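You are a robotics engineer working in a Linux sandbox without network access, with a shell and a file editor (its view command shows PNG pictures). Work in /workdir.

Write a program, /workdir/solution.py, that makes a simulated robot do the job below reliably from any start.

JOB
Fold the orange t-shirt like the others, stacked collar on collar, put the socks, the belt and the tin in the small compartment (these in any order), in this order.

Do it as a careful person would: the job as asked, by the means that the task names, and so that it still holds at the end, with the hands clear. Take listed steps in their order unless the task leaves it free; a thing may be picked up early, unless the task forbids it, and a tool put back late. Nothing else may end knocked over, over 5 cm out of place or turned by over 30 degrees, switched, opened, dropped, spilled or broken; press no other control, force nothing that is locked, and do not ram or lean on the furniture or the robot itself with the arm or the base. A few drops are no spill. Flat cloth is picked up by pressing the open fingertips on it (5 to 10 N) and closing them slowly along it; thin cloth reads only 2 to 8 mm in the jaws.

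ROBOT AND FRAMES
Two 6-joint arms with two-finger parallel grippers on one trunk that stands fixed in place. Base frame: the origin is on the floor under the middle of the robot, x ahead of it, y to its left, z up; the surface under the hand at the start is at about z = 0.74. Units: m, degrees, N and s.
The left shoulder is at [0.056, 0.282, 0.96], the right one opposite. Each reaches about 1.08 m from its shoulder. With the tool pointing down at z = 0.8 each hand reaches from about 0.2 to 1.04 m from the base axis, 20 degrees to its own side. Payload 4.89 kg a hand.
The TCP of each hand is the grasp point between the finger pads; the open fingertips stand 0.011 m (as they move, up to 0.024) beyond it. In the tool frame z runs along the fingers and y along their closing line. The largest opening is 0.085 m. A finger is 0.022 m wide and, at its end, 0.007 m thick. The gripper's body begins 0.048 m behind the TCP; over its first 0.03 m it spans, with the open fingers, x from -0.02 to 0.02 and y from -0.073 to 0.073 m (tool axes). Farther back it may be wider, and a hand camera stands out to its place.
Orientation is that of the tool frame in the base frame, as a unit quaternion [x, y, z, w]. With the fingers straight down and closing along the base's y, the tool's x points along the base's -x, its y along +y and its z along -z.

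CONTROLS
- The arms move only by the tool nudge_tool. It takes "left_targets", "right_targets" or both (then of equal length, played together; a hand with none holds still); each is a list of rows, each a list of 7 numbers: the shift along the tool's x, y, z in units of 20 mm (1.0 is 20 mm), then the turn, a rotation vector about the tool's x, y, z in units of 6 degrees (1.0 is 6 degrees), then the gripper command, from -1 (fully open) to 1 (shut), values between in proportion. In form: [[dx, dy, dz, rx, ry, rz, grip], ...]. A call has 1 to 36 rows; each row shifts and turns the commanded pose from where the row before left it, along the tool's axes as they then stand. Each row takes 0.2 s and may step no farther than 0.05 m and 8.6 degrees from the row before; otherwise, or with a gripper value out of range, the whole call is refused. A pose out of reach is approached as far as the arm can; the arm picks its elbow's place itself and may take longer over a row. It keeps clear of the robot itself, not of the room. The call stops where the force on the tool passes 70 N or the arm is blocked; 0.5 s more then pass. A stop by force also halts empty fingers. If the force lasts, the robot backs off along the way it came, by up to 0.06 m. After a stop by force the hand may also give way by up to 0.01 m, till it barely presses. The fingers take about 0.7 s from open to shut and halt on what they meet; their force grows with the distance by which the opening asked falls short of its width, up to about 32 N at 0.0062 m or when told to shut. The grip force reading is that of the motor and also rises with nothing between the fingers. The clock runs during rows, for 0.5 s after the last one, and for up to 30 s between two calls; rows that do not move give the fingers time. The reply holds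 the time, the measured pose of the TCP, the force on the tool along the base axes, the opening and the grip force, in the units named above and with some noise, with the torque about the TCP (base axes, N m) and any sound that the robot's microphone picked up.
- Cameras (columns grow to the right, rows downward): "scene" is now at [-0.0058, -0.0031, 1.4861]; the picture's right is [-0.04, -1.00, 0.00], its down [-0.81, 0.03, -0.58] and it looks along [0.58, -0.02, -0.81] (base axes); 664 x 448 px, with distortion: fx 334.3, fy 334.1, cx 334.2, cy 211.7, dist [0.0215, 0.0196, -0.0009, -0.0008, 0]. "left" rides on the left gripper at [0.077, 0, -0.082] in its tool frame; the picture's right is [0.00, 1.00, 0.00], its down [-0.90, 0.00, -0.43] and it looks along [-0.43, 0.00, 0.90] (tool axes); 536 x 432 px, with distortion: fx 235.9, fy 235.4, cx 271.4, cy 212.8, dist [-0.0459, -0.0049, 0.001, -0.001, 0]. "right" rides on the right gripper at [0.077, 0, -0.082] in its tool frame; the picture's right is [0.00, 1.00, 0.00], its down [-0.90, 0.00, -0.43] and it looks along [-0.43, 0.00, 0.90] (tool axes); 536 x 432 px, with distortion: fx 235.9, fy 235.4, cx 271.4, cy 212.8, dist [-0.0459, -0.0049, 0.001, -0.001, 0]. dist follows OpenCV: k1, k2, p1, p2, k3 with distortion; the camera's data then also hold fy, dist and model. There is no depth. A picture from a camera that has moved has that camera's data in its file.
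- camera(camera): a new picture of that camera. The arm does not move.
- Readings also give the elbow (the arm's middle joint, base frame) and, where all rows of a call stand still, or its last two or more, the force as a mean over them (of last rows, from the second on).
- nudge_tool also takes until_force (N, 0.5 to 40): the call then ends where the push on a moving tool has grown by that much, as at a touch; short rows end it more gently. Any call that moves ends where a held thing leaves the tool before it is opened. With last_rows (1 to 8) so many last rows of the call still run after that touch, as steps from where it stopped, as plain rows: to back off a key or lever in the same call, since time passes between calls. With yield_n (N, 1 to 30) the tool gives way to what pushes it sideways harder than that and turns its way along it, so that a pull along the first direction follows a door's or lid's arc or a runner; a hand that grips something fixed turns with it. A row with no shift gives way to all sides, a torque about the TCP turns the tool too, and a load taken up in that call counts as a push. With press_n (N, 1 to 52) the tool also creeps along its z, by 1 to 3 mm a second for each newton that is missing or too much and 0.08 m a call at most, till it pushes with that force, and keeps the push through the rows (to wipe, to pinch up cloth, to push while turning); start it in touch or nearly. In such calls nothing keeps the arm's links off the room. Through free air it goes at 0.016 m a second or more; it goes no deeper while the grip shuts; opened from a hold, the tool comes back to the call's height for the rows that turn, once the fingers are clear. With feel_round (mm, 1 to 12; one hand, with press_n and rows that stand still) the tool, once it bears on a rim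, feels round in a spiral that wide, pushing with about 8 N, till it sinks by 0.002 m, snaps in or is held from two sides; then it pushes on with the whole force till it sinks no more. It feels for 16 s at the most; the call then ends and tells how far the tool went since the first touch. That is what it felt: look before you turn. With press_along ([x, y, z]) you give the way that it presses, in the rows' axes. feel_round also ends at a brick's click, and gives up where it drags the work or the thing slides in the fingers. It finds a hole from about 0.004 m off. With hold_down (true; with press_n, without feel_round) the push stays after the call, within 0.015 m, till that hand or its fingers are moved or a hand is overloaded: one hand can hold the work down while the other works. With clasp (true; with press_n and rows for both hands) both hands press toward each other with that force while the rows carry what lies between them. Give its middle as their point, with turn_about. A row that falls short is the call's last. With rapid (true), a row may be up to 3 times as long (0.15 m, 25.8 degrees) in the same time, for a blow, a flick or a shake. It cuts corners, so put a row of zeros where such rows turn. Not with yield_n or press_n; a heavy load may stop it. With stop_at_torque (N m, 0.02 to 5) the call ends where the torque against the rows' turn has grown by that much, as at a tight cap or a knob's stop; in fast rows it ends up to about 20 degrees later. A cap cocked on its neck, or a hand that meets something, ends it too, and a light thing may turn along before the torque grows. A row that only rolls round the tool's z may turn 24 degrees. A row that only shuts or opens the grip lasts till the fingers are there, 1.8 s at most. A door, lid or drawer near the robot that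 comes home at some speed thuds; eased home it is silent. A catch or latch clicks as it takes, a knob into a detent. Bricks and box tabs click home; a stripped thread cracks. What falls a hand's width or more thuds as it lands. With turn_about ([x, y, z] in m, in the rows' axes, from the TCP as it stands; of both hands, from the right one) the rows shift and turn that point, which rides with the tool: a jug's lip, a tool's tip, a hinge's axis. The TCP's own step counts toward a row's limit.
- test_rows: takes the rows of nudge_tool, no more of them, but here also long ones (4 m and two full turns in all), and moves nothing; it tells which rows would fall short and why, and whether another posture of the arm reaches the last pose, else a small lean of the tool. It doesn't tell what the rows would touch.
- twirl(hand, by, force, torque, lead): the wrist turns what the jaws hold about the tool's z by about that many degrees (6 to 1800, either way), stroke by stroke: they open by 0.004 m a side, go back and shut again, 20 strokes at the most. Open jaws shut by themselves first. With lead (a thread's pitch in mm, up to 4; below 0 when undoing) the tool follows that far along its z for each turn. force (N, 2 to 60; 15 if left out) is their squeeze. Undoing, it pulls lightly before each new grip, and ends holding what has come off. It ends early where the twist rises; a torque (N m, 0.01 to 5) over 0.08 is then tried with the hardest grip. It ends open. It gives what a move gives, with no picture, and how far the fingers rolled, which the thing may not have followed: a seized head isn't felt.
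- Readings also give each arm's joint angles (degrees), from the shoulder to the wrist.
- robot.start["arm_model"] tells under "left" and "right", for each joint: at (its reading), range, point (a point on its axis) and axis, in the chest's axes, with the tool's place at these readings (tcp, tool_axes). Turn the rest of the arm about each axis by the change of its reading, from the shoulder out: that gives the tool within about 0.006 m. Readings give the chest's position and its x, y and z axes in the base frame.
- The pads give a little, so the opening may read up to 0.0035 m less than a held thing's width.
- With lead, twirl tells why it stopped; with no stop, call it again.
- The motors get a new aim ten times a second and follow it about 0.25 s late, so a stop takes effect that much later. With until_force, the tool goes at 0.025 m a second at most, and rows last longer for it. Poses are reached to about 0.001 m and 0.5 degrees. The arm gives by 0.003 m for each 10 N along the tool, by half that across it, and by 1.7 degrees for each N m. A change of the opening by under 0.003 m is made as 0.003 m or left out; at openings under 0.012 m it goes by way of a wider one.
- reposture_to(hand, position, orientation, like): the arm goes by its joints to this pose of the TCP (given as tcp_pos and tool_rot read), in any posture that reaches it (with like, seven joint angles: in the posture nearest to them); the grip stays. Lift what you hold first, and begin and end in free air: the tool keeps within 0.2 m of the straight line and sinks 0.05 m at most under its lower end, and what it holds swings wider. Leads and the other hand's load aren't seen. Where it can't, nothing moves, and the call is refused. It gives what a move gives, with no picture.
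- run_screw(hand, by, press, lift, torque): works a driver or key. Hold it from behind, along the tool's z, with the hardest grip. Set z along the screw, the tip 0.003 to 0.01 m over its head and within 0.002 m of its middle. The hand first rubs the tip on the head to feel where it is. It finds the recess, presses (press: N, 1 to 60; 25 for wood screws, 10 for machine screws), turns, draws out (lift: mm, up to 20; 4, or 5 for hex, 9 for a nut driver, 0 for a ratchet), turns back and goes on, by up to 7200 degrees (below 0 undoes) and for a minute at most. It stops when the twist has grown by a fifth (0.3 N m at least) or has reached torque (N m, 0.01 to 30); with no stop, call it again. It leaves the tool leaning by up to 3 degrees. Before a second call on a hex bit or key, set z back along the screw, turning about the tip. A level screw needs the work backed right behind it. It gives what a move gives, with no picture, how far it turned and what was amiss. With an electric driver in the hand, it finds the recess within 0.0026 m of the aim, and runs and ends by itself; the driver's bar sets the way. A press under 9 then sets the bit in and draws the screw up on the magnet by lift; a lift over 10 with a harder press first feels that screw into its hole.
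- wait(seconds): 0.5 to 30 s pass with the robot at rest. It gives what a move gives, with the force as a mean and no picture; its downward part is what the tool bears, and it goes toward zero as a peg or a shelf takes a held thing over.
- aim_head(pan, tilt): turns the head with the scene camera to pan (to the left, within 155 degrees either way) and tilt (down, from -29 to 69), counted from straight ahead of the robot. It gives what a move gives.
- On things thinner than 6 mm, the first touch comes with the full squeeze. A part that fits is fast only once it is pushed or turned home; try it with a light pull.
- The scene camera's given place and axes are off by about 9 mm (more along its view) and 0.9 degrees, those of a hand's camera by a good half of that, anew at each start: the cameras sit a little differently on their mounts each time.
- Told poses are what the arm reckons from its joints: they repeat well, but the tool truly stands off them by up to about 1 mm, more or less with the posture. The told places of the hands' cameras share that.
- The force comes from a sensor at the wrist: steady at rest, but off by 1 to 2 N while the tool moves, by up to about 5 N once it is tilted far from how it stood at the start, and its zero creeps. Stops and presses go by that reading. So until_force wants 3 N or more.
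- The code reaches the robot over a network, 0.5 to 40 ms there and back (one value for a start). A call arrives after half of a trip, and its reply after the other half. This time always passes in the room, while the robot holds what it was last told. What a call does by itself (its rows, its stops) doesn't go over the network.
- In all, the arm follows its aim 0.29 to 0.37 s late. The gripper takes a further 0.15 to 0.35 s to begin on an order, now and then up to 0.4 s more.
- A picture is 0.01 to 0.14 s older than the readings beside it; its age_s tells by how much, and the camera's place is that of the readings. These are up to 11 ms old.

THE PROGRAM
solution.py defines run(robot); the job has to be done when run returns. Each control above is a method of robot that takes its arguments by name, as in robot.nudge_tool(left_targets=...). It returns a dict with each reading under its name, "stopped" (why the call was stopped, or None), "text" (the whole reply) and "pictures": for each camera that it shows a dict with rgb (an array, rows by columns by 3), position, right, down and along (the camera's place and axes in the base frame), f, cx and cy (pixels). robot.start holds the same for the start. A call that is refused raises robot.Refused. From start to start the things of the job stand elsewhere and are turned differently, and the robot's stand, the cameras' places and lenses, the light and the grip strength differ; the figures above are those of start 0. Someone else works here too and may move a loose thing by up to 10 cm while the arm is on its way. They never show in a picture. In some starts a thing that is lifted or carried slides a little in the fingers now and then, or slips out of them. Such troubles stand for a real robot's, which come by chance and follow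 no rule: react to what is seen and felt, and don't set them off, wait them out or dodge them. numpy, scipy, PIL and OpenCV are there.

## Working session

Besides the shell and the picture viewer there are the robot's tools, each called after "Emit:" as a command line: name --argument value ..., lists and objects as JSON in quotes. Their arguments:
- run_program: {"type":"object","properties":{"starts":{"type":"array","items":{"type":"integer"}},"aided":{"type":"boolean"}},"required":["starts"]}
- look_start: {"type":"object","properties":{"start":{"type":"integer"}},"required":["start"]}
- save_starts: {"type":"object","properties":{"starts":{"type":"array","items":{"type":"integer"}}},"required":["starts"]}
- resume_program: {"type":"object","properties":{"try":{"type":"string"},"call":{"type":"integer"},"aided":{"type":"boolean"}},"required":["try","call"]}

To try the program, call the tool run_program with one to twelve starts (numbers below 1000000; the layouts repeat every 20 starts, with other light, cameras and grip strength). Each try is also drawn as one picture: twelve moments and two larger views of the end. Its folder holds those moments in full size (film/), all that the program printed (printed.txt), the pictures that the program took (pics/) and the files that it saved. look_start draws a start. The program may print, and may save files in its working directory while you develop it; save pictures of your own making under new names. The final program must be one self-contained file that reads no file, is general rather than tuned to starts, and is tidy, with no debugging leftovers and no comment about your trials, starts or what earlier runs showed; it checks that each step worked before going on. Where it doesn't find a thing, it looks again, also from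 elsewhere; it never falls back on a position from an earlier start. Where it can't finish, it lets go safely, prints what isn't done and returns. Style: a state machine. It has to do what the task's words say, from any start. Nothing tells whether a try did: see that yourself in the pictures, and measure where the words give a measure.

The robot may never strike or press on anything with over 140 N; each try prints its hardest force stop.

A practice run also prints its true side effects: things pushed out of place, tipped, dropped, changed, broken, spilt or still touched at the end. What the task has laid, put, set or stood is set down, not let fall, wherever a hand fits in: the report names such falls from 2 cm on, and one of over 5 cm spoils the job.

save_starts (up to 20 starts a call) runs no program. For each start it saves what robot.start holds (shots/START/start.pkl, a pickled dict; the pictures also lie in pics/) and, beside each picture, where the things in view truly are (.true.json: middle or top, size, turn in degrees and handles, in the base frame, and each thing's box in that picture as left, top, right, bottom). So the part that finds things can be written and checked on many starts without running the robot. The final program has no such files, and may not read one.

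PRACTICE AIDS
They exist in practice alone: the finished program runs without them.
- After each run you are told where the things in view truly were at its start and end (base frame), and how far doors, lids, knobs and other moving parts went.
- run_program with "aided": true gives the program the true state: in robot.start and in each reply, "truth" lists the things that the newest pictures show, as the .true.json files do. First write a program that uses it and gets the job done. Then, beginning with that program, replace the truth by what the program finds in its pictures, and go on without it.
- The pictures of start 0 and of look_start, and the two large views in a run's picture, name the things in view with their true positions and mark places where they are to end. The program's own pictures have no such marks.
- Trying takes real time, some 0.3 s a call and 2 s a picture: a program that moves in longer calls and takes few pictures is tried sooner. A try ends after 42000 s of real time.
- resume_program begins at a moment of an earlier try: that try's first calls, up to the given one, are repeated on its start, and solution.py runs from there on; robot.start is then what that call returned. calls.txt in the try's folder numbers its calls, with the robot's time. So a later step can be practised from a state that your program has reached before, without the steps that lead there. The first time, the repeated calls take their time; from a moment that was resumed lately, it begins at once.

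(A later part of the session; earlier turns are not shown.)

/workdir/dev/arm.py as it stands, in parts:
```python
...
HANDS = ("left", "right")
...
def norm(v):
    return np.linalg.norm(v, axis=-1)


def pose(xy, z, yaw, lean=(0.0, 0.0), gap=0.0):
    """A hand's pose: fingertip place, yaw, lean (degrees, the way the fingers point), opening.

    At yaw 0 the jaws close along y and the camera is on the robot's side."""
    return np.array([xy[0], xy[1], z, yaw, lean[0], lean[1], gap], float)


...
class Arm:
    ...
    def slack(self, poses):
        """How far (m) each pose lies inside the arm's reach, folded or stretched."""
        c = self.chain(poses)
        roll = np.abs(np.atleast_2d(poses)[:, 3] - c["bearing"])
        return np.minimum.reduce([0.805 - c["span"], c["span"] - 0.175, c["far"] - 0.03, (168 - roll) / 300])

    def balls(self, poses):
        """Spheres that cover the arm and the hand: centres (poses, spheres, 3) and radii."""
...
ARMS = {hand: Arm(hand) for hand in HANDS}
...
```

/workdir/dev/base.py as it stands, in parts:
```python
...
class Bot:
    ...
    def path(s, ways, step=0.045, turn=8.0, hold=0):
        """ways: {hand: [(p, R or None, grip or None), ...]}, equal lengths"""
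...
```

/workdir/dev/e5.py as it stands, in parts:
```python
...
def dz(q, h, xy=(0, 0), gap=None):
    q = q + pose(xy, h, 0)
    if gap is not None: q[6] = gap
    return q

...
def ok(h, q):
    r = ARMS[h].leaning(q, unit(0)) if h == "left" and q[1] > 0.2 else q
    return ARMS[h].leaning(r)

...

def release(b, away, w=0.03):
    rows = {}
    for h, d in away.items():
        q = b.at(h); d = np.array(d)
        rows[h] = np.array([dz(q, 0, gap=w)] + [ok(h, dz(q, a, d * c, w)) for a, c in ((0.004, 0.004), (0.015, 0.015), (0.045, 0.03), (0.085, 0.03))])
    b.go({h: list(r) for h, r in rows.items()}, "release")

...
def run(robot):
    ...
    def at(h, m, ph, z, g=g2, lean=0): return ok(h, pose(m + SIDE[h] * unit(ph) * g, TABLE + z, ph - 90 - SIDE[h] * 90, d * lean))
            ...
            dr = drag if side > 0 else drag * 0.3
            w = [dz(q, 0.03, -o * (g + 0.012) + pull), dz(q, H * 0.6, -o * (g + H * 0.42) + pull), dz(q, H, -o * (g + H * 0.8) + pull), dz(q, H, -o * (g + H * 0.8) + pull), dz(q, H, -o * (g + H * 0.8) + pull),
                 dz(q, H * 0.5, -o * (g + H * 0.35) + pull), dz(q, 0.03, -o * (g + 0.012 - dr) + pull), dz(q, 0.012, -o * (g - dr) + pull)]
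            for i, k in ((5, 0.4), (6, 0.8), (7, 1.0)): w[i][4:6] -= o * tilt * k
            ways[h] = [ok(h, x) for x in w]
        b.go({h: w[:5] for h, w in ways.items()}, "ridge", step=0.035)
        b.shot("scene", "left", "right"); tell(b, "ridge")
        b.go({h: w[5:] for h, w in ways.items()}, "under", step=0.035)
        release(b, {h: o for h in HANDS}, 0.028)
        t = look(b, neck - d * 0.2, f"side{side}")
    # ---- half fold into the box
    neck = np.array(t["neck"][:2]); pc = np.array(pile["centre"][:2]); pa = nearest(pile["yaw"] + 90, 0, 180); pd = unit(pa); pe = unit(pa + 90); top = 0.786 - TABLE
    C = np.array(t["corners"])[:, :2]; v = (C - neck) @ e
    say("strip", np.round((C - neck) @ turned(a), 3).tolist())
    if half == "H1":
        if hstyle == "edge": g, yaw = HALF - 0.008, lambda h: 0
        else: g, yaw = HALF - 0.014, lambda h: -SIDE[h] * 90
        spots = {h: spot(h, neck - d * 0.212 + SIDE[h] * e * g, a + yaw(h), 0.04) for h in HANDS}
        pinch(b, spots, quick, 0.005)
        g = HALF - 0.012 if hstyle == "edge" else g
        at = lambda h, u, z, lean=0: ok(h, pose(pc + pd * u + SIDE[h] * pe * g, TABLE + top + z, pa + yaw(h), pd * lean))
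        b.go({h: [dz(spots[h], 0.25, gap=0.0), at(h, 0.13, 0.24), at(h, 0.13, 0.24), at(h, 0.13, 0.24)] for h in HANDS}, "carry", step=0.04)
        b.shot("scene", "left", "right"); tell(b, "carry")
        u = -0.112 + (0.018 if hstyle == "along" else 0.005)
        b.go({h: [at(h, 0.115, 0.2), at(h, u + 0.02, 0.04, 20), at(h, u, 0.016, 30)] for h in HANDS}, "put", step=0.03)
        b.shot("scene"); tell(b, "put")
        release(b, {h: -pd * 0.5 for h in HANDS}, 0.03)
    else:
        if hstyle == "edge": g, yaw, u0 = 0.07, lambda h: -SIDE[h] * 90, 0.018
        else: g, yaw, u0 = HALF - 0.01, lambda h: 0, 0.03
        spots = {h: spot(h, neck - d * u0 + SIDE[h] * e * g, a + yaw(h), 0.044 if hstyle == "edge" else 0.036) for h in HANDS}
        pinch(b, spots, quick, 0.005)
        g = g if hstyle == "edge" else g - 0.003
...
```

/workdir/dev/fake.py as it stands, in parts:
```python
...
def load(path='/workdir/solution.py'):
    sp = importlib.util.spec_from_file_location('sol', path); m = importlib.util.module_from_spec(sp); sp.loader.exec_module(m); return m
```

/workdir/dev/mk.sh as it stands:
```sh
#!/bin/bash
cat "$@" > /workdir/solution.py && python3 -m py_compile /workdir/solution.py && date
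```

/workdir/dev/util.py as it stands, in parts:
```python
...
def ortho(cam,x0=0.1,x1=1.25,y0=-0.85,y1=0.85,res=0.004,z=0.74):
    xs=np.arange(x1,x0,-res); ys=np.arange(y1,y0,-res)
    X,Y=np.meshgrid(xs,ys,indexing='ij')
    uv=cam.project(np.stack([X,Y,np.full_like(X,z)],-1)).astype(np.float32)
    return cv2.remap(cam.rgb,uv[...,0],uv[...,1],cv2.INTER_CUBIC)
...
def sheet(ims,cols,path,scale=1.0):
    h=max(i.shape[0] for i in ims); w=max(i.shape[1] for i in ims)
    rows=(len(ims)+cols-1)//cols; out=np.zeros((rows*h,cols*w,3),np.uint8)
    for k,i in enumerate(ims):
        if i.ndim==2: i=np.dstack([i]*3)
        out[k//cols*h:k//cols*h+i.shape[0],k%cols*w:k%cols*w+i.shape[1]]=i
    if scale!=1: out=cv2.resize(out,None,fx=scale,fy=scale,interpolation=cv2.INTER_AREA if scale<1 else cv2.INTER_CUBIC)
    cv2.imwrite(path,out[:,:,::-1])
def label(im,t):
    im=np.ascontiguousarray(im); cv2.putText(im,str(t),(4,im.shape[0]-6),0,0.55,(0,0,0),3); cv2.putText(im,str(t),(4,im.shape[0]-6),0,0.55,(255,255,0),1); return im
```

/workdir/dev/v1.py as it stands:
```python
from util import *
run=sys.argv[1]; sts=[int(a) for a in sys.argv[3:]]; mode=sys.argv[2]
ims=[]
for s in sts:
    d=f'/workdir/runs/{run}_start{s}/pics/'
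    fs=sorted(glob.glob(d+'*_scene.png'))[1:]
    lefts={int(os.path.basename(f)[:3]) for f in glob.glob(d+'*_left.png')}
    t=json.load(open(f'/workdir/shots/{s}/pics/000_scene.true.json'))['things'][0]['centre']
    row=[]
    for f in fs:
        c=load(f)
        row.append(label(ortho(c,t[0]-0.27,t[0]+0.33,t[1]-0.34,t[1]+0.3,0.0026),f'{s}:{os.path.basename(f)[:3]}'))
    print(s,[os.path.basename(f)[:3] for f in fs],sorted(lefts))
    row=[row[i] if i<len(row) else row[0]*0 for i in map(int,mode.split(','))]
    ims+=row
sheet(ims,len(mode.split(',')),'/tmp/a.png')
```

```bash
cd /workdir/dev; grep "put n" /tmp/x_start8/log.txt /tmp/x_start14/log.txt /tmp/x_start48/log.txt; python3 - <<'E'
import json
for s in range(20):
    T=json.load(open(f'/workdir/shots/{s}/pics/000_scene.true.json'))['things']
    g=lambda n:[t for t in T if t['name']==n]
    p=max(g('folded t-shirt'),key=lambda t:t['centre'][2])
    print(s,'heap',g('orange t-shirt')[0]['centre'][:2],'pile',p['centre'][:2],(p['yaw']+180)%180-90,'basket',[ (b['centre'][:2],b['yaw']) for b in g('pressing basket')],'tray',[(b['centre'][:2],b['yaw']) for b in g('extras tray')])
E
python3 - <<'E'
import sys; sys.path.insert(0,'/workdir/dev')
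from arm import *
import itertools
def rep(l,r):
    (a,ra),(b,rb)=ARMS['left'].balls(l),ARMS['right'].balls(r)
    d=(norm(a[:,:,None]-b[:,None])-ra[:,None]-rb)[0]; i,j=np.unravel_index(d.argmin(),d.shape); return round(d.min(),3),i,j,np.round(a[0,i],3),np.round(b[0,j],3)
for x in (0.26,0.3,0.34):
  for ll,lr in ((0,0),(-15,0),(-15,-15),(-30,-30),(-30,0),(-30,20)):
    l=pose((x,0.42),0.8,0,(ll,0)); r=pose((x,0.27),0.8,0,(lr,0))
    print(x,ll,lr,round(ARMS['left'].slack(l)[0],3),round(ARMS['right'].slack(r)[0],3),rep(l,r))
E
```

```text
/tmp/x_start8/log.txt:[ 56 t=66.3 real=0] put n=13 slack 0.011 clear -0.041 off=0.000 stop=None | l [0.319 0.406 0.802] [-4. -6. -2.] F[0. 0. 0.] w=4.0 | r [0.308 0.255 0.802] [-4. 30. -2.] F[0. 0. 0.] w=4.0
/tmp/x_start14/log.txt:[ 56 t=68.9 real=0] put n=13 slack 0.013 clear -0.033 off=0.000 stop=None | l [0.338 0.42  0.802] [-94.  -3.  -2.] F[0. 0. 0.] w=4.0 | r [0.328 0.273 0.802] [86. 30. -2.] F[0. 0. 0.] w=4.0
/tmp/x_start48/log.txt:[ 56 t=63.7 real=0] put n=13 slack 0.015 clear -0.029 off=0.000 stop=None | l [0.331 0.403 0.802] [-94.  -3.  -2.] F[0. 0. 0.] w=4.0 | r [0.321 0.256 0.802] [86. 30. -2.] F[0. 0. 0.] w=4.0
0 heap [0.434, -0.057] pile [0.374, 0.34] 7.0 basket [([0.685, -0.382], 19.0)] tray [([0.702, 0.16], -63.0)]
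1 heap [0.576, 0.026] pile [0.531, 0.314] -11.0 basket [] tray [([0.836, 0.351], 93.0)]
2 heap [0.584, -0.057] pile [0.541, 0.304] 11.0 basket [([0.695, -0.357], 16.0)] tray [([0.838, 0.191], 87.0)]
3 heap [0.434, -0.057] pile [0.388, 0.353] 9.0 basket [([0.728, -0.361], -12.0)] tray [([0.69, 0.288], 84.0)]
4 heap [0.526, -0.024] pile [0.468, 0.32] 5.0 basket [([0.732, -0.31], 0.0)] tray [([0.789, 0.363], -97.0)]
5 heap [0.584, -0.106] pile [0.522, 0.275] 3.0 basket [([0.786, -0.447], 29.0)] tray [([0.81, 0.177], -87.0)]
6 heap [0.434, -0.007] pile [0.389, 0.31] 0.0 basket [([0.679, -0.334], 23.0)] tray [([0.677, 0.299], -85.0)]
7 heap [0.426, -0.124] pile [0.374, 0.214] -2.0 basket [([0.661, -0.495], -10.0)] tray [([0.671, 0.24], 85.0)]
8 heap [0.484, -0.057] pile [0.42, 0.323] -4.0 basket [([0.708, -0.455], -5.0)] tray [([0.75, 0.206], -91.0)]
9 heap [0.426, -0.024] pile [0.374, 0.275] 3.0 basket [([0.675, -0.31], -26.0)] tray [([0.672, 0.302], -91.0)]
10 heap [0.434, 0.093] pile [0.378, 0.5] 9.0 basket [([0.575, -0.264], 17.0)] tray [([0.663, 0.273], -180.0)]
11 heap [0.584, -0.057] pile [0.532, 0.288] -1.0 basket [([0.801, -0.391], -12.0)] tray [([0.833, 0.301], -104.0)]
12 heap [0.426, 0.026] pile [0.363, 0.371] -1.0 basket [([0.529, -0.315], -15.0)] tray [([0.661, 0.341], -103.0)]
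13 heap [0.576, 0.026] pile [0.537, 0.449] 10.0 basket [([0.897, -0.33], 13.0)] tray [([0.81, 0.233], 0.0)]
14 heap [0.476, -0.074] pile [0.427, 0.34] -4.0 basket [([0.749, -0.396], -18.0)] tray [([0.737, 0.273], -81.0)]
15 heap [0.426, 0.076] pile [0.376, 0.502] 8.0 basket [([0.723, -0.287], -13.0)] tray [([0.707, 0.396], -114.0)]
16 heap [0.434, -0.057] pile [0.379, 0.215] 14.0 basket [([0.703, -0.427], -8.0)] tray [([0.71, 0.124], 102.0)]
17 heap [0.526, -0.074] pile [0.471, 0.298] 2.0 basket [([0.667, -0.37], 8.0)] tray []
18 heap [0.484, -0.007] pile [0.407, 0.254] 1.0 basket [([0.62, -0.355], -18.0)] tray [([0.757, 0.249], -63.0)]
19 heap [0.476, -0.074] pile [0.427, 0.323] -3.0 basket [([0.603, -0.385], 3.0)] tray [([0.708, 0.251], -92.0)]
0.26 0 0 -0.059 0.19 (np.float64(-0.019), np.int64(0), np.int64(28), array([0.152, 0.318, 0.96 ]), array([0.175, 0.27 , 0.916]))
0.26 -15 0 0.005 0.19 (np.float64(-0.017), np.int64(0), np.int64(28), array([0.129, 0.3  , 0.96 ]), array([0.175, 0.27 , 0.916]))
0.26 -15 -15 0.005 0.166 (np.float64(0.001), np.int64(0), np.int64(28), array([0.129, 0.3  , 0.96 ]), array([0.208, 0.27 , 0.934]))
0.26 -30 -30 0.071 0.138 (np.float64(0.027), np.int64(16), np.int64(19), array([0.32 , 0.366, 1.077]), array([0.393, 0.27 , 1.03 ]))
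0.26 -30 0 0.071 0.19 (np.float64(-0.01), np.int64(0), np.int64(28), array([0.116, 0.294, 0.96 ]), array([0.175, 0.27 , 0.916]))
0.26 -30 20 0.071 0.214 (np.float64(-0.047), np.int64(1), np.int64(19), array([0.111, 0.292, 1.045]), array([0.169, 0.27 , 1.049]))
0.3 0 0 -0.03 0.178 (np.float64(0.004), np.int64(16), np.int64(19), array([0.228, 0.348, 1.066]), array([0.3  , 0.27 , 1.066]))
0.3 -15 0 0.042 0.178 (np.float64(-0.01), np.int64(16), np.int64(19), array([0.29, 0.36, 1.08]), array([0.3  , 0.27 , 1.066]))
0.3 -15 -15 0.042 0.15 (np.float64(0.02), np.int64(16), np.int64(19), array([0.29, 0.36, 1.08]), array([0.369, 0.27 , 1.056]))
0.3 -30 -30 0.11 0.119 (np.float64(0.031), np.int64(16), np.int64(19), array([0.358, 0.37 , 1.077]), array([0.433, 0.27 , 1.03 ]))
0.3 -30 0 0.11 0.178 (np.float64(0.014), np.int64(16), np.int64(19), array([0.358, 0.37 , 1.077]), array([0.3  , 0.27 , 1.066]))
0.3 -30 20 0.11 0.206 (np.float64(-0.012), np.int64(1), np.int64(20), array([0.113, 0.292, 1.045]), array([0.203, 0.27 , 1.066]))
0.34 0 0 0.005 0.164 (np.float64(0.013), np.int64(16), np.int64(19), array([0.262, 0.355, 1.066]), array([0.34 , 0.27 , 1.066]))
0.34 -15 0 0.08 0.164 (np.float64(-0.006), np.int64(16), np.int64(19), array([0.327, 0.364, 1.08 ]), array([0.34 , 0.27 , 1.066]))
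0.34 -15 -15 0.08 0.133 (np.float64(0.025), np.int64(16), np.int64(19), array([0.327, 0.364, 1.08 ]), array([0.409, 0.27 , 1.056]))
0.34 -30 -30 0.15 0.098 (np.float64(0.034), np.int64(25), np.int64(24), array([0.382, 0.39 , 0.872]), array([0.382, 0.3  , 0.872]))
0.34 -30 0 0.15 0.164 (np.float64(0.016), np.int64(16), np.int64(19), array([0.396, 0.373, 1.078]), array([0.34 , 0.27 , 1.066]))
0.34 -30 20 0.15 0.196 (np.float64(0.014), np.int64(1), np.int64(16), array([0.115, 0.293, 1.044]), array([0.188, 0.19 , 1.034]))
```

```bash
cd /workdir/dev; python3 - <<'E'
s=open('e5.py').read()
s=s.replace('''[ok(h, dz(q, a, d * c, w)) for a, c in ((0.004, 0.004), (0.015, 0.015), (0.045, 0.03), (0.085, 0.03))])''','''[ok(h, dz(q, a, d * c, w) * [1, 1, 1, 1, k, k, 1]) for a, c, k in ((0.004, 0.004, 1), (0.015, 0.015, 1), (0.045, 0.03, keep), (0.085, 0.03, keep * keep))])''')
s=s.replace("def release(b, away, w=0.03):","def release(b, away, w=0.03, keep=1.0):")
s=s.replace("release(b, {h: o for h in HANDS}, 0.028)","release(b, {h: o for h in HANDS}, 0.028, 0.7)")
s=s.replace("at(h, u + 0.02, 0.04, 20), at(h, u, 0.016, 30)]","at(h, u + 0.02, 0.04, ln * 0.8), at(h, u, 0.016, ln)]")
s=s.replace('''        u = -0.112 +''','''        ln = -22 if pc[0] < 0.46 else 15
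        u = -0.112 +''')
open('e5.py','w').write(s)
E
./mk.sh arm.py bot2.py room.py e5.py; python3 t5.py 8 28 48 5 25 11 0 3 14 34 17 19 | cut -c1-400
```

```text
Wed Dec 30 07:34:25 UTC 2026
8 ['lay1 0.035 10 [ 0.46 -0.07]', 'lay2 0.031969 20 [ 0.53 -0.09]'] [ 59 t=68.9 re []
28 ['lay1 0.035 10 [ 0.46 -0.07]', 'lay2 0.031969 20 [ 0.53 -0.09]'] [ 60 t=70.2 re ['over n=7 slack 0.152 clear 0.010', 'near n=3 slack 0.158 clear 0.010', 'pinch n=4 slack 0.164 clear 0.010', 'carry n=27 slack 0.011 clear 0.010', 'z1 n=11 slack 0.013 clear 0.006', 'z2 n=10 slack 0.043 clear 0.010', 'release n=5 slack 0.016 clear 0.010']
48 ['lay1 0.035 10 [ 0.46 -0.07]', 'lay2 0.031969 20 [ 0.53 -0.09]'] [ 59 t=67.1 re ['over n=7 slack 0.240 clear 0.018', 'near n=3 slack 0.240 clear 0.018', 'pinch n=4 slack 0.240 clear 0.018', 'carry n=20 slack 0.023 clear 0.015', 'put n=13 slack 0.035 clear 0.018', 'release n=5 slack 0.106 clear 0.018']
5 ['lay1 0.03 0 [ 0.53 -0.09]', 'lay2 0.0159845 30 [ 0.63 -0.12]'] [ 60 t=76.2 re ['over n=8 slack 0.062 clear 0.010', 'near n=3 slack 0.067 clear 0.010', 'pinch n=8 slack 0.073 clear 0.008', 'carry n=28 slack 0.011 clear 0.009', 'z1 n=11 slack 0.013 clear 0.010', 'z2 n=10 slack 0.008 clear 0.010', 'release n=5 slack 0.008 clear 0.015']
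25 ['lay1 0.03 0 [ 0.53 -0.09]', 'lay2 0.0159845 30 [ 0.63 -0.12]'] [ 59 t=67.7 re ['over n=8 slack 0.185 clear 0.018', 'near n=3 slack 0.191 clear 0.018', 'pinch n=4 slack 0.191 clear 0.018', 'carry n=20 slack 0.009 clear 0.015', 'put n=13 slack 0.013 clear 0.018', 'release n=5 slack 0.017 clear 0.018']
11 ['lay1 0.005 -20 [ 0.56 -0.06]', 'lay2 -0.01 -5 [ 0.61 -0.02]'] [ 59 t=69.3 re ['release n=7 slack 0.084 clear 0.014']
0 ['lay1 0.043937996 0 [ 0.39 -0.02]', 'lay2 0.035 0 [ 0.44 -0.02]'] [ 60 t=72.2 re ['release n=6 slack 0.224 clear 0.017', 'z1 n=11 slack 0.010 clear 0.016']
3 ['lay1 0.043937996 0 [ 0.39 -0.01]', 'lay2 0.020984499 30 [ 0.48 -0.01]'] [ 60 t=72.2 re ['over n=8 slack 0.138 clear 0.010', 'near n=3 slack 0.144 clear 0.010', 'pinch n=4 slack 0.150 clear 0.010', 'carry n=27 slack 0.017 clear 0.010', 'z1 n=11 slack 0.011 clear 0.010', 'z2 n=10 slack 0.008 clear 0.010', 'release n=5 slack 0.008 clear 0.016']
14 ['lay1 0.035984498 85 [0.46 0.03]', 'lay2 0.0179845 30 [ 0.53 -0.05]'] [ 59 t=72.5 re ['over n=8 slack 0.220 clear 0.018', 'near n=3 slack 0.220 clear 0.018', 'pinch n=8 slack 0.220 clear 0.016', 'carry n=19 slack 0.016 clear 0.011', 'put n=13 slack 0.023 clear 0.018', 'release n=5 slack 0.112 clear 0.018']
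34 ['lay1 0.035984498 85 [0.46 0.03]', 'lay2 0.0179845 30 [ 0.53 -0.05]'] [ 60 t=71.8 re ['over n=8 slack 0.119 clear 0.010', 'near n=3 slack 0.125 clear 0.010', 'pinch n=4 slack 0.130 clear 0.010', 'carry n=27 slack 0.010 clear 0.008', 'z1 n=11 slack 0.011 clear 0.001', 'z2 n=10 slack 0.026 clear 0.005', 'release n=5 slack 0.008 clear 0.010']
17 ['lay1 0.035 95 [ 0.52 -0.01]', 'lay2 0.0069999998 -5 [ 0.53 -0.01]'] [ 59 t=66.3 re ['lift1 n=13 slack 0.067 clear 0.019', 'lay1 n=10 slack 0.067 clear 0.014', 'release n=6 slack 0.146 clear 0.014', 'release n=6 slack 0.186 clear 0.019', 'put n=13 slack 0.015 clear 0.009', 'release n=5 slack 0.015 clear 0.008']
19 ['lay1 0.03 85 [ 0.45 -0.01]', 'lay2 0.015 0 [ 0.47 -0.03]'] [ 60 t=74.8 re ['z1 n=11 slack 0.012 clear 0.014', 'z2 n=10 slack 0.039 clear 0.018']
```

Emit:
run_program --starts '[8,28,48,5,25,11,0,3,14,34,17,19]' --aided true

```text
start 8: the program ran to its end; ended at 84 s after 62 calls; force stops 0; side effects: none; picture: runs/007_start8/film.png
truly, at the start (base frame, m): orange t-shirt middle [0.484, -0.057, 0.774], its own corners (two of the hem, then the upper outer ends) [[0.404, -0.064, 0.742], [0.476, -0.053, 0.741], [0.533, -0.154, 0.741], [0.429, 0.019, 0.741]], the middle of its top edge [0.571, -0.08, 0.748], 19% lying open; socks middle [0.751, 0.28, 0.759], turned -91.0 degrees; small compartment top [0.593, 0.31, 0.744], turned -95.0 degrees; belt middle [0.75, 0.206, 0.756], turned -91.0 degrees; tin middle [0.748, 0.132, 0.754], turned -91.0 degrees; pressing basket middle [0.708, -0.455, 0.79], turned -5.0 degrees; folded t-shirt middle [0.42, 0.323, 0.775], turned -94.0 degrees; gift box middle [0.458, 0.321, 0.758], turned -95.0 degrees; folded t-shirt middle [0.421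, 0.32, 0.754], turned -95.0 degrees; extras tray middle [0.75, 0.206, 0.744], turned -91.0 degrees
truly, at the end (base frame, m): orange t-shirt middle [0.4, 0.313, 0.798], its own corners (two of the hem, then the upper outer ends) [[0.487, 0.384, 0.787], [0.427, 0.219, 0.77], [0.454, 0.279, 0.794], [0.47, 0.419, 0.784]], the middle of its top edge [0.527, 0.266, 0.797], 37% lying open; socks middle [0.751, 0.28, 0.759], turned -91.0 degrees; small compartment top [0.593, 0.31, 0.744], turned -95.0 degrees; belt middle [0.75, 0.206, 0.756], turned -91.0 degrees; tin middle [0.748, 0.132, 0.754], turned -91.0 degrees; gift box middle [0.457, 0.321, 0.758], turned -95.0 degrees

start 28: the program ran to its end; ended at 100 s after 63 calls; force stops 0; side effects: none; picture: runs/007_start28/film.png
truly, at the start (base frame, m): orange t-shirt middle [0.484, -0.057, 0.774], its own corners (two of the hem, then the upper outer ends) [[0.404, -0.064, 0.742], [0.476, -0.053, 0.741], [0.533, -0.154, 0.741], [0.429, 0.019, 0.741]], the middle of its top edge [0.571, -0.08, 0.748], 19% lying open; socks middle [0.751, 0.28, 0.759], turned -91.0 degrees; small compartment top [0.593, 0.31, 0.744], turned -95.0 degrees; belt middle [0.75, 0.206, 0.756], turned -91.0 degrees; tin middle [0.748, 0.132, 0.754], turned -91.0 degrees; pressing basket middle [0.708, -0.455, 0.79], turned -5.0 degrees; folded t-shirt middle [0.42, 0.323, 0.775], turned -94.0 degrees; gift box middle [0.458, 0.321, 0.758], turned -95.0 degrees; folded t-shirt middle [0.421, 0.32, 0.754], turned -95.0 degrees; extras tray middle [0.75, 0.206, 0.744], turned -91.0 degrees
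truly, at the end (base frame, m): orange t-shirt middle [0.427, 0.324, 0.8], its own corners (two of the hem, then the upper outer ends) [[0.502, 0.41, 0.787], [0.509, 0.241, 0.787], [0.392, 0.311, 0.804], [0.383, 0.465, 0.754]], the middle of its top edge [0.49, 0.317, 0.811], 30% lying open; socks middle [0.751, 0.28, 0.759], turned -91.0 degrees; small compartment top [0.593, 0.31, 0.744], turned -95.0 degrees; belt middle [0.75, 0.206, 0.756], turned -91.0 degrees; tin middle [0.748, 0.132, 0.754], turned -91.0 degrees; folded t-shirt middle [0.42, 0.323, 0.775], turned -94.0 degrees; folded t-shirt middle [0.421, 0.32, 0.754], turned -95.0 degrees; gift box middle [0.458, 0.321, 0.758], turned -95.0 degrees

start 48: the program ran to its end; ended at 97 s after 62 calls; force stops 0; side effects: none; picture: runs/007_start48/film.png
truly, at the start (base frame, m): orange t-shirt middle [0.484, -0.056, 0.774], its own corners (two of the hem, then the upper outer ends) [[0.404, -0.064, 0.742], [0.476, -0.053, 0.741], [0.533, -0.154, 0.741], [0.429, 0.02, 0.741]], the middle of its top edge [0.571, -0.08, 0.748], 19% lying open; socks middle [0.751, 0.28, 0.759], turned -91.0 degrees; small compartment top [0.592, 0.31, 0.744], turned -95.0 degrees; belt middle [0.75, 0.206, 0.756], turned -91.0 degrees; tin middle [0.748, 0.132, 0.754], turned -91.0 degrees; extras tray middle [0.749, 0.206, 0.744], turned -91.0 degrees; gift box middle [0.457, 0.321, 0.758], turned -95.0 degrees; folded t-shirt middle [0.419, 0.323, 0.775], turned -94.0 degrees; folded t-shirt middle [0.421, 0.32, 0.754], turned -95.0 degrees
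truly, at the end (base frame, m): orange t-shirt middle [0.409, 0.352, 0.792], its own corners (two of the hem, then the upper outer ends) [[0.468, 0.418, 0.751], [0.486, 0.269, 0.788], [0.351, 0.235, 0.788], [0.459, 0.474, 0.747]], the middle of its top edge [0.524, 0.303, 0.787], 38% lying open; socks middle [0.751, 0.28, 0.759], turned -91.0 degrees; small compartment top [0.592, 0.31, 0.744], turned -95.0 degrees; belt middle [0.75, 0.206, 0.756], turned -91.0 degrees; tin middle [0.748, 0.132, 0.754], turned -91.0 degrees; folded t-shirt middle [0.419, 0.323, 0.775], turned -94.0 degrees; folded t-shirt middle [0.421, 0.32, 0.754], turned -95.0 degrees; gift box middle [0.457, 0.321, 0.758], turned -95.0 degrees

start 5: the program ran to its end; ended at 97 s after 63 calls; force stops 0; side effects: none; picture: runs/007_start5/film.png
truly, at the start (base frame, m): orange t-shirt middle [0.584, -0.106, 0.774], its own corners (two of the hem, then the upper outer ends) [[0.504, -0.114, 0.742], [0.576, -0.103, 0.741], [0.633, -0.204, 0.741], [0.529, -0.03, 0.741]], the middle of its top edge [0.671, -0.13, 0.748], 19% lying open; socks middle [0.806, 0.251, 0.759], turned -87.0 degrees; small compartment top [0.695, 0.284, 0.744], turned -88.0 degrees; belt middle [0.81, 0.177, 0.756], turned -87.0 degrees; tin middle [0.814, 0.104, 0.754], turned -87.0 degrees; folded t-shirt middle [0.522, 0.275, 0.775], turned -87.0 degrees; folded t-shirt middle [0.526, 0.278, 0.754], turned -88.0 degrees; gift box middle [0.56, 0.278, 0.758], turned -88.0 degrees; pressing basket middle [0.786, -0.447, 0.79], turned 29.0 degrees; extras tray middle [0.81, 0.177, 0.744], turned -87.0 degrees
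truly, at the end (base frame, m): orange t-shirt middle [0.544, 0.279, 0.795], its own corners (two of the hem, then the upper outer ends) [[0.561, 0.376, 0.783], [0.611, 0.191, 0.789], [0.492, 0.139, 0.751], [0.517, 0.385, 0.796]], the middle of its top edge [0.62, 0.28, 0.806], 35% lying open; socks middle [0.806, 0.251, 0.759], turned -87.0 degrees; small compartment top [0.695, 0.284, 0.744], turned -88.0 degrees; belt middle [0.81, 0.177, 0.756], turned -87.0 degrees; tin middle [0.814, 0.104, 0.754], turned -87.0 degrees; folded t-shirt middle [0.522, 0.275, 0.775], turned -87.0 degrees; folded t-shirt middle [0.526, 0.278, 0.754], turned -88.0 degrees; gift box middle [0.56, 0.278, 0.758], turned -88.0 degrees

start 25: the program ran to its end; ended at 93 s after 62 calls; force stops 0; side effects: none; picture: runs/007_start25/film.png
truly, at the start (base frame, m): orange t-shirt middle [0.584, -0.107, 0.774], its own corners (two of the hem, then the upper outer ends) [[0.504, -0.115, 0.742], [0.576, -0.103, 0.741], [0.633, -0.204, 0.741], [0.529, -0.031, 0.741]], the middle of its top edge [0.671, -0.13, 0.748], 19% lying open; socks middle [0.806, 0.251, 0.759], turned -87.0 degrees; small compartment top [0.695, 0.283, 0.744], turned -88.0 degrees; belt middle [0.81, 0.177, 0.756], turned -87.0 degrees; tin middle [0.814, 0.103, 0.754], turned -87.0 degrees; folded t-shirt middle [0.522, 0.275, 0.775], turned -87.0 degrees; gift box middle [0.56, 0.278, 0.758], turned -88.0 degrees; folded t-shirt middle [0.526, 0.278, 0.754], turned -88.0 degrees; extras tray middle [0.81, 0.177, 0.744], turned -87.0 degrees; pressing basket middle [0.786, -0.448, 0.79], turned 29.0 degrees
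truly, at the end (base frame, m): orange t-shirt middle [0.517, 0.275, 0.8], its own corners (two of the hem, then the upper outer ends) [[0.614, 0.334, 0.792], [0.606, 0.219, 0.791], [0.577, 0.278, 0.799], [0.57, 0.27, 0.792]], the middle of its top edge [0.627, 0.293, 0.787], 29% lying open; socks middle [0.806, 0.251, 0.759], turned -87.0 degrees; small compartment top [0.695, 0.283, 0.744], turned -88.0 degrees; belt middle [0.81, 0.177, 0.756], turned -87.0 degrees; tin middle [0.814, 0.103, 0.754], turned -87.0 degrees; folded t-shirt middle [0.522, 0.275, 0.775], turned -87.0 degrees; folded t-shirt middle [0.526, 0.278, 0.754], turned -88.0 degrees; gift box middle [0.56, 0.278, 0.758], turned -88.0 degrees

start 11: the program crashed; ended at 66 s after 43 calls; force stops 1, the hardest at 70 N; side effects: gift tee is still touched; picture: runs/007_start11/film.png
truly, at the start (base frame, m): orange t-shirt middle [0.584, -0.057, 0.774], its own corners (two of the hem, then the upper outer ends) [[0.504, -0.065, 0.742], [0.576, -0.053, 0.741], [0.633, -0.154, 0.741], [0.529, 0.019, 0.741]], the middle of its top edge [0.671, -0.08, 0.748], 19% lying open; socks middle [0.85, 0.373, 0.759], turned -104.0 degrees; small compartment top [0.706, 0.284, 0.744], turned -92.0 degrees; belt middle [0.834, 0.301, 0.756], turned -104.0 degrees; tin middle [0.816, 0.229, 0.754], turned -104.0 degrees; pressing basket middle [0.801, -0.391, 0.79], turned -12.0 degrees; folded t-shirt middle [0.532, 0.288, 0.775], turned -91.0 degrees; gift box middle [0.57, 0.288, 0.758], turned -92.0 degrees; folded t-shirt middle [0.534, 0.288, 0.754], turned -92.0 degrees; extras tray middle [0.833, 0.301, 0.744], turned -104.0 degrees
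truly, at the end (base frame, m): orange t-shirt middle [0.612, -0.037, 0.752], its own corners (two of the hem, then the upper outer ends) [[0.397, 0.036, 0.742], [0.406, -0.018, 0.742], [0.715, -0.097, 0.741], [0.685, -0.068, 0.751]], the middle of its top edge [0.8, -0.085, 0.742], 45% lying open; socks middle [0.85, 0.373, 0.759], turned -104.0 degrees; small compartment top [0.708, 0.289, 0.744], turned -94.0 degrees; belt middle [0.834, 0.301, 0.756], turned -104.0 degrees; tin middle [0.816, 0.229, 0.754], turned -104.0 degrees; pressing basket middle [0.802, -0.395, 0.79], turned -12.0 degrees; folded t-shirt middle [0.535, 0.3, 0.775], turned -93.0 degrees; folded t-shirt middle [0.537, 0.297, 0.754], turned -94.0 degrees; gift box middle [0.573, 0.298, 0.758], turned -94.0 degrees
Traceback (most recent call last):
  File "solution.py", line 346, in run
    b.go({h: w[5:] for h, w in ways.items()}, "under", step=0.035)
    ~~~~^^^^^^^^^^^^^^^^^^^^^^^^^^^^^^^^^^^^^^^^^^^^^^^^^^^^^^^^^^
  File "solution.py", line 194, in go
    s.play(stepped({h: [s.at(h)] + list(w) for h, w in ways.items()}, step, turn), tag, **kw)
    ~~~~~~^^^^^^^^^^^^^^^^^^^^^^^^^^^^^^^^^^^^^^^^^^^^^^^^^^^^^^^^^^^^^^^^^^^^^^^^^^^^^^^^^^^
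  File "solution.py", line 192, in play
    if s.r.get("stopped") or off > 0.02: raise RuntimeError(f"{tag}: {s.r.get('stopped')} off {off:.3f}")
                                         ^^^^^^^^^^^^^^^^^^^^^^^^^^^^^^^^^^^^^^^^^^^^^^^^^^^^^^^^^^^^^^^^
RuntimeError: under: stopped in row 8 (right hand): the force on the tool passed its limit at 70 N (the readings are from after the stop); the commanded pose is now the measured one off 0.013

start 0: the program ran to its end; ended at 87 s after 63 calls; force stops 0; side effects: none; picture: runs/007_start0/film.png
truly, at the start (base frame, m): orange t-shirt middle [0.434, -0.057, 0.774], its own corners (two of the hem, then the upper outer ends) [[0.354, -0.064, 0.742], [0.426, -0.053, 0.741], [0.483, -0.154, 0.741], [0.379, 0.019, 0.741]], the middle of its top edge [0.521, -0.08, 0.748], 19% lying open; socks middle [0.668, 0.226, 0.759], turned -63.0 degrees; small compartment top [0.546, 0.36, 0.744], turned -83.0 degrees; belt middle [0.702, 0.16, 0.756], turned -63.0 degrees; tin middle [0.735, 0.094, 0.754], turned -63.0 degrees; pressing basket middle [0.685, -0.382, 0.79], turned 19.0 degrees; folded t-shirt middle [0.374, 0.34, 0.775], turned -83.0 degrees; gift box middle [0.411, 0.345, 0.758], turned -83.0 degrees; extras tray middle [0.702, 0.16, 0.744], turned -63.0 degrees; folded t-shirt middle [0.377, 0.345, 0.754], turned -84.0 degrees
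truly, at the end (base frame, m): orange t-shirt middle [0.357, 0.346, 0.801], its own corners (two of the hem, then the upper outer ends) [[0.38, 0.457, 0.745], [0.435, 0.25, 0.775], [0.332, 0.215, 0.796], [0.316, 0.414, 0.81]], the middle of its top edge [0.477, 0.356, 0.787], 31% lying open; socks middle [0.668, 0.226, 0.759], turned -63.0 degrees; small compartment top [0.546, 0.36, 0.744], turned -83.0 degrees; belt middle [0.702, 0.16, 0.756], turned -63.0 degrees; tin middle [0.735, 0.094, 0.754], turned -63.0 degrees; folded t-shirt middle [0.374, 0.34, 0.775], turned -83.0 degrees; folded t-shirt middle [0.377, 0.345, 0.754], turned -84.0 degrees; gift box middle [0.411, 0.345, 0.758], turned -83.0 degrees

start 3: the program ran to its end; ended at 108 s after 63 calls; force stops 0; side effects: none; picture: runs/007_start3/film.png
truly, at the start (base frame, m): orange t-shirt middle [0.434, -0.057, 0.774], its own corners (two of the hem, then the upper outer ends) [[0.354, -0.064, 0.742], [0.426, -0.053, 0.741], [0.483, -0.154, 0.741], [0.379, 0.019, 0.741]], the middle of its top edge [0.521, -0.08, 0.748], 19% lying open; socks middle [0.683, 0.214, 0.759], turned 84.0 degrees; small compartment top [0.559, 0.38, 0.744], turned -81.0 degrees; belt middle [0.69, 0.288, 0.756], turned 84.0 degrees; tin middle [0.698, 0.361, 0.754], turned 84.0 degrees; folded t-shirt middle [0.388, 0.353, 0.775], turned -81.0 degrees; gift box middle [0.425, 0.36, 0.758], turned -81.0 degrees; extras tray middle [0.69, 0.288, 0.744], turned 84.0 degrees; folded t-shirt middle [0.391, 0.36, 0.754], turned -82.0 degrees; pressing basket middle [0.728, -0.361, 0.79], turned -12.0 degrees
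truly, at the end (base frame, m): orange t-shirt middle [0.41, 0.36, 0.789], its own corners (two of the hem, then the upper outer ends) [[0.445, 0.459, 0.78], [0.452, 0.287, 0.787], [0.394, 0.201, 0.749], [0.378, 0.43, 0.79]], the middle of its top edge [0.484, 0.366, 0.797], 37% lying open; socks middle [0.683, 0.214, 0.759], turned 84.0 degrees; small compartment top [0.559, 0.38, 0.744], turned -81.0 degrees; belt middle [0.69, 0.288, 0.756], turned 84.0 degrees; tin middle [0.698, 0.361, 0.754], turned 84.0 degrees; folded t-shirt middle [0.388, 0.353, 0.775], turned -81.0 degrees; folded t-shirt middle [0.391, 0.36, 0.754], turned -82.0 degrees; gift box middle [0.425, 0.36, 0.758], turned -81.0 degrees

start 14: the program ran to its end; ended at 36 s after 22 calls; force stops 0; side effects: none; picture: runs/007_start14/film.png
truly, at the start (base frame, m): orange t-shirt middle [0.476, -0.074, 0.774], its own corners (two of the hem, then the upper outer ends) [[0.556, -0.066, 0.742], [0.484, -0.078, 0.741], [0.427, 0.023, 0.741], [0.531, -0.15, 0.741]], the middle of its top edge [0.388, -0.05, 0.748], 20% lying open; socks middle [0.726, 0.346, 0.759], turned -81.0 degrees; small compartment top [0.6, 0.328, 0.744], turned -94.0 degrees; belt middle [0.738, 0.273, 0.756], turned -81.0 degrees; tin middle [0.749, 0.2, 0.754], turned -81.0 degrees; folded t-shirt middle [0.427, 0.34, 0.775], turned -94.0 degrees; gift box middle [0.465, 0.338, 0.758], turned -94.0 degrees; folded t-shirt middle [0.429, 0.337, 0.754], turned -95.0 degrees; pressing basket middle [0.749, -0.396, 0.79], turned -18.0 degrees; extras tray middle [0.737, 0.273, 0.744], turned -81.0 degrees
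truly, at the end (base frame, m): orange t-shirt middle [0.566, -0.045, 0.748], its own corners (two of the hem, then the upper outer ends) [[0.313, -0.028, 0.754], [0.444, -0.286, 0.748], [0.738, -0.108, 0.778], [0.564, 0.196, 0.748]], the middle of its top edge [0.684, 0.007, 0.744], 84% lying open; socks middle [0.726, 0.346, 0.759], turned -81.0 degrees; small compartment top [0.6, 0.328, 0.744], turned -94.0 degrees; belt middle [0.738, 0.273, 0.756], turned -81.0 degrees; tin middle [0.749, 0.2, 0.754], turned -81.0 degrees; folded t-shirt middle [0.427, 0.34, 0.775], turned -94.0 degrees; folded t-shirt middle [0.429, 0.337, 0.754], turned -95.0 degrees; gift box middle [0.465, 0.338, 0.758], turned -94.0 degrees

start 34: the program ran to its end; ended at 36 s after 22 calls; force stops 0; side effects: none; picture: runs/007_start34/film.png
truly, at the start (base frame, m): orange t-shirt middle [0.476, -0.074, 0.774], its own corners (two of the hem, then the upper outer ends) [[0.556, -0.066, 0.742], [0.484, -0.078, 0.741], [0.427, 0.023, 0.741], [0.531, -0.15, 0.741]], the middle of its top edge [0.388, -0.05, 0.748], 20% lying open; socks middle [0.726, 0.346, 0.759], turned -81.0 degrees; small compartment top [0.6, 0.328, 0.744], turned -94.0 degrees; belt middle [0.738, 0.273, 0.756], turned -81.0 degrees; tin middle [0.749, 0.2, 0.754], turned -81.0 degrees; pressing basket middle [0.749, -0.396, 0.79], turned -18.0 degrees; extras tray middle [0.737, 0.273, 0.744], turned -81.0 degrees; gift box middle [0.465, 0.338, 0.758], turned -94.0 degrees; folded t-shirt middle [0.427, 0.34, 0.775], turned -94.0 degrees; folded t-shirt middle [0.429, 0.337, 0.754], turned -95.0 degrees
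truly, at the end (base frame, m): orange t-shirt middle [0.565, -0.046, 0.747], its own corners (two of the hem, then the upper outer ends) [[0.319, -0.028, 0.755], [0.439, -0.286, 0.752], [0.734, -0.094, 0.756], [0.595, 0.107, 0.756]], the middle of its top edge [0.688, 0.009, 0.742], 83% lying open; socks middle [0.726, 0.346, 0.759], turned -81.0 degrees; small compartment top [0.6, 0.328, 0.744], turned -94.0 degrees; belt middle [0.738, 0.273, 0.756], turned -81.0 degrees; tin middle [0.749, 0.2, 0.754], turned -81.0 degrees; folded t-shirt middle [0.427, 0.34, 0.775], turned -94.0 degrees; folded t-shirt middle [0.429, 0.337, 0.754], turned -95.0 degrees; gift box middle [0.465, 0.338, 0.758], turned -94.0 degrees

start 17: the program crashed; ended at 30 s after 15 calls; force stops 0; side effects: gift tee is still touched; picture: runs/007_start17/film.png
truly, at the start (base frame, m): orange t-shirt middle [0.526, -0.074, 0.774], its own corners (two of the hem, then the upper outer ends) [[0.606, -0.066, 0.742], [0.534, -0.077, 0.741], [0.477, 0.024, 0.741], [0.581, -0.15, 0.741]], the middle of its top edge [0.439, -0.05, 0.748], 20% lying open; socks middle [0.848, 0.244, 0.759], turned -125.0 degrees; small compartment top [0.644, 0.303, 0.744], turned -89.0 degrees; belt middle [0.807, 0.183, 0.756], turned -125.0 degrees; tin middle [0.764, 0.122, 0.754], turned -125.0 degrees; folded t-shirt middle [0.471, 0.298, 0.775], turned -88.0 degrees; folded t-shirt middle [0.475, 0.299, 0.754], turned -89.0 degrees; gift box middle [0.509, 0.3, 0.758], turned -89.0 degrees; pressing basket middle [0.667, -0.37, 0.79], turned 8.0 degrees
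truly, at the end (base frame, m): orange t-shirt middle [0.719, -0.164, 0.887], its own corners (two of the hem, then the upper outer ends) [[0.746, -0.252, 0.917], [0.735, -0.19, 1.171], [0.677, -0.203, 0.829], [0.661, -0.043, 0.741]], the middle of its top edge [0.659, -0.233, 0.755], 18% lying open; socks middle [0.848, 0.244, 0.759], turned -125.0 degrees; small compartment top [0.644, 0.303, 0.744], turned -89.0 degrees; belt middle [0.807, 0.183, 0.756], turned -125.0 degrees; tin middle [0.764, 0.122, 0.754], turned -125.0 degrees
Traceback (most recent call last):
  File "solution.py", line 316, in run
    b.go({h: [dz(b.at(h), 0.04)] + [at(h, mid + (top - mid) * k, phi + (a + 90 - phi) * k, 0.04 + 0.41 * k ** 0.6, gap + (g2 - gap) * k, 25 * k) for k in (0.33, 0.67, 1, 1, 1)] for h in HANDS}, "lift2")
    ~~~~^^^^^^^^^^^^^^^^^^^^^^^^^^^^^^^^^^^^^^^^^^^^^^^^^^^^^^^^^^^^^^^^^^^^^^^^^^^^^^^^^^^^^^^^^^^^^^^^^^^^^^^^^^^^^^^^^^^^^^^^^^^^^^^^^^^^^^^^^^^^^^^^^^^^^^^^^^^^^^^^^^^^^^^^^^^^^^^^^^^^^^^^^^^^^^^^^^
  File "solution.py", line 194, in go
    s.play(stepped({h: [s.at(h)] + list(w) for h, w in ways.items()}, step, turn), tag, **kw)
    ~~~~~~^^^^^^^^^^^^^^^^^^^^^^^^^^^^^^^^^^^^^^^^^^^^^^^^^^^^^^^^^^^^^^^^^^^^^^^^^^^^^^^^^^^
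  File "solution.py", line 192, in play
    if s.r.get("stopped") or off > 0.02: raise RuntimeError(f"{tag}: {s.r.get('stopped')} off {off:.3f}")
                                         ^^^^^^^^^^^^^^^^^^^^^^^^^^^^^^^^^^^^^^^^^^^^^^^^^^^^^^^^^^^^^^^^
RuntimeError: lift2: stopped in row 15 (left hand): the held thing left the tool; the commanded pose is now the measured one off 0.027

start 19: the program ran to its end; ended at 90 s after 63 calls; force stops 0; side effects: none; picture: runs/007_start19/film.png
truly, at the start (base frame, m): orange t-shirt middle [0.476, -0.074, 0.774], its own corners (two of the hem, then the upper outer ends) [[0.556, -0.066, 0.742], [0.484, -0.078, 0.741], [0.427, 0.023, 0.741], [0.531, -0.15, 0.741]], the middle of its top edge [0.388, -0.05, 0.748], 20% lying open; socks middle [0.71, 0.325, 0.759], turned -92.0 degrees; small compartment top [0.601, 0.313, 0.744], turned -94.0 degrees; belt middle [0.708, 0.251, 0.756], turned -92.0 degrees; tin middle [0.705, 0.177, 0.754], turned -92.0 degrees; folded t-shirt middle [0.427, 0.323, 0.775], turned -93.0 degrees; gift box middle [0.465, 0.321, 0.758], turned -94.0 degrees; folded t-shirt middle [0.429, 0.321, 0.754], turned -94.0 degrees; extras tray middle [0.708, 0.251, 0.744], turned -92.0 degrees; pressing basket middle [0.603, -0.385, 0.79], turned 3.0 degrees
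truly, at the end (base frame, m): orange t-shirt middle [0.406, 0.323, 0.797], its own corners (two of the hem, then the upper outer ends) [[0.485, 0.443, 0.777], [0.458, 0.2, 0.777], [0.372, 0.24, 0.796], [0.366, 0.433, 0.795]], the middle of its top edge [0.537, 0.328, 0.787], 38% lying open; socks middle [0.71, 0.325, 0.759], turned -92.0 degrees; small compartment top [0.601, 0.313, 0.744], turned -94.0 degrees; belt middle [0.708, 0.251, 0.756], turned -92.0 degrees; tin middle [0.705, 0.177, 0.754], turned -92.0 degrees; folded t-shirt middle [0.427, 0.323, 0.775], turned -93.0 degrees; folded t-shirt middle [0.429, 0.321, 0.754], turned -94.0 degrees; gift box middle [0.465, 0.321, 0.758], turned -94.0 degrees
```

```bash
cd /workdir/dev; python3 v1.py 007 2,4,6,8,-1 8 28 48 5 25
```

```text
8 ['006', '013', '019', '026', '032', '041', '047', '056', '062', '066', '071'] [0, 11, 24, 33, 39, 48, 54, 63, 69]Traceback (most recent call last):
  File "/workdir/dev/v1.py", line 8, in <module>
    t=json.load(open(f'/workdir/shots/{s}/pics/000_scene.true.json'))['things'][0]['centre']
                ~~~~^^^^^^^^^^^^^^^^^^^^^^^^^^^^^^^^^^^^^^^^^^^^^^^^
FileNotFoundError: [Errno 2] No such file or directory: '/workdir/shots/28/pics/000_scene.true.json'
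```

View /tmp/a.png

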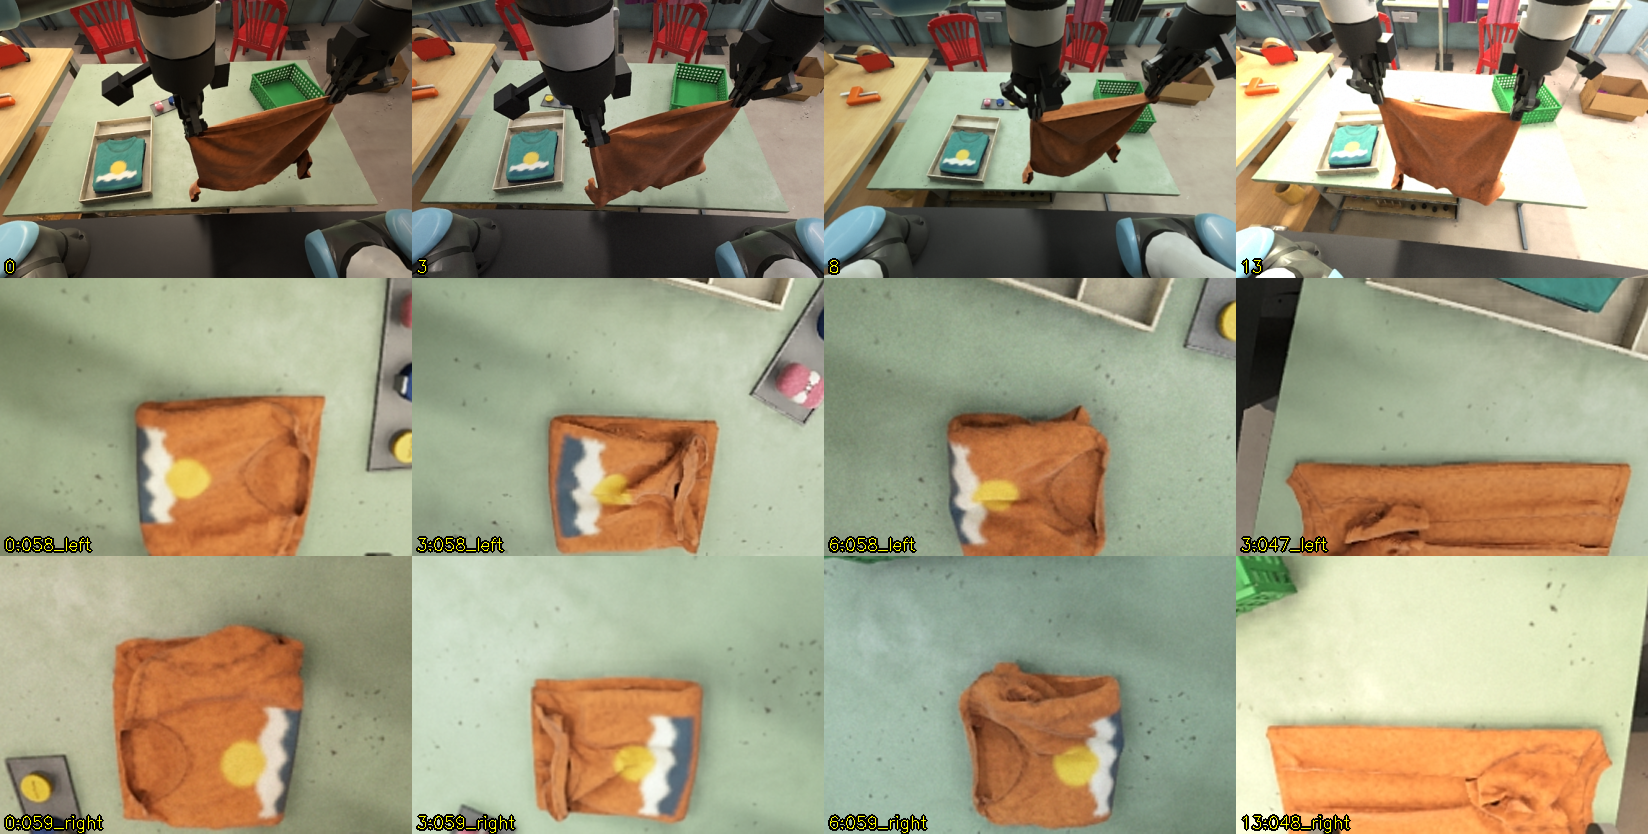

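```bash
cd /workdir/dev; sed -i "s#shots/{s}/#shots/{s%20}/#" v1.py; python3 - <<'E'
from util import *
ims=[]
for s in (8,28,48,5,25,0,3,19):
    d=f'/workdir/runs/007_start{s}/pics/'
    fs=sorted(glob.glob(d+'*_scene.png'))
    L=sorted(int(os.path.basename(f)[:3]) for f in glob.glob(d+'*_left.png'))
    t=json.load(open(f'/workdir/shots/{s%20}/pics/000_scene.true.json'))['things']
    c=t[0]['centre']; p=[x for x in t if x['name']=='folded t-shirt'][0]['centre']
    for n in (L[2],L[4],L[6]):
        cam=load(d+f'{n+2:03d}_scene.png')
        ims.append(label(ortho(cam,c[0]-0.25,c[0]+0.33,c[1]-0.3,c[1]+0.28,0.0024),f'{s}:{n+2}'))
    cam=load(fs[-1]); ims.append(label(ortho(cam,p[0]-0.19,p[0]+0.21,p[1]-0.2,p[1]+0.2,0.00166,0.79),f'{s}:end'))
sheet(ims,8,'/tmp/a.png')
E
```

```text
(no output)
```

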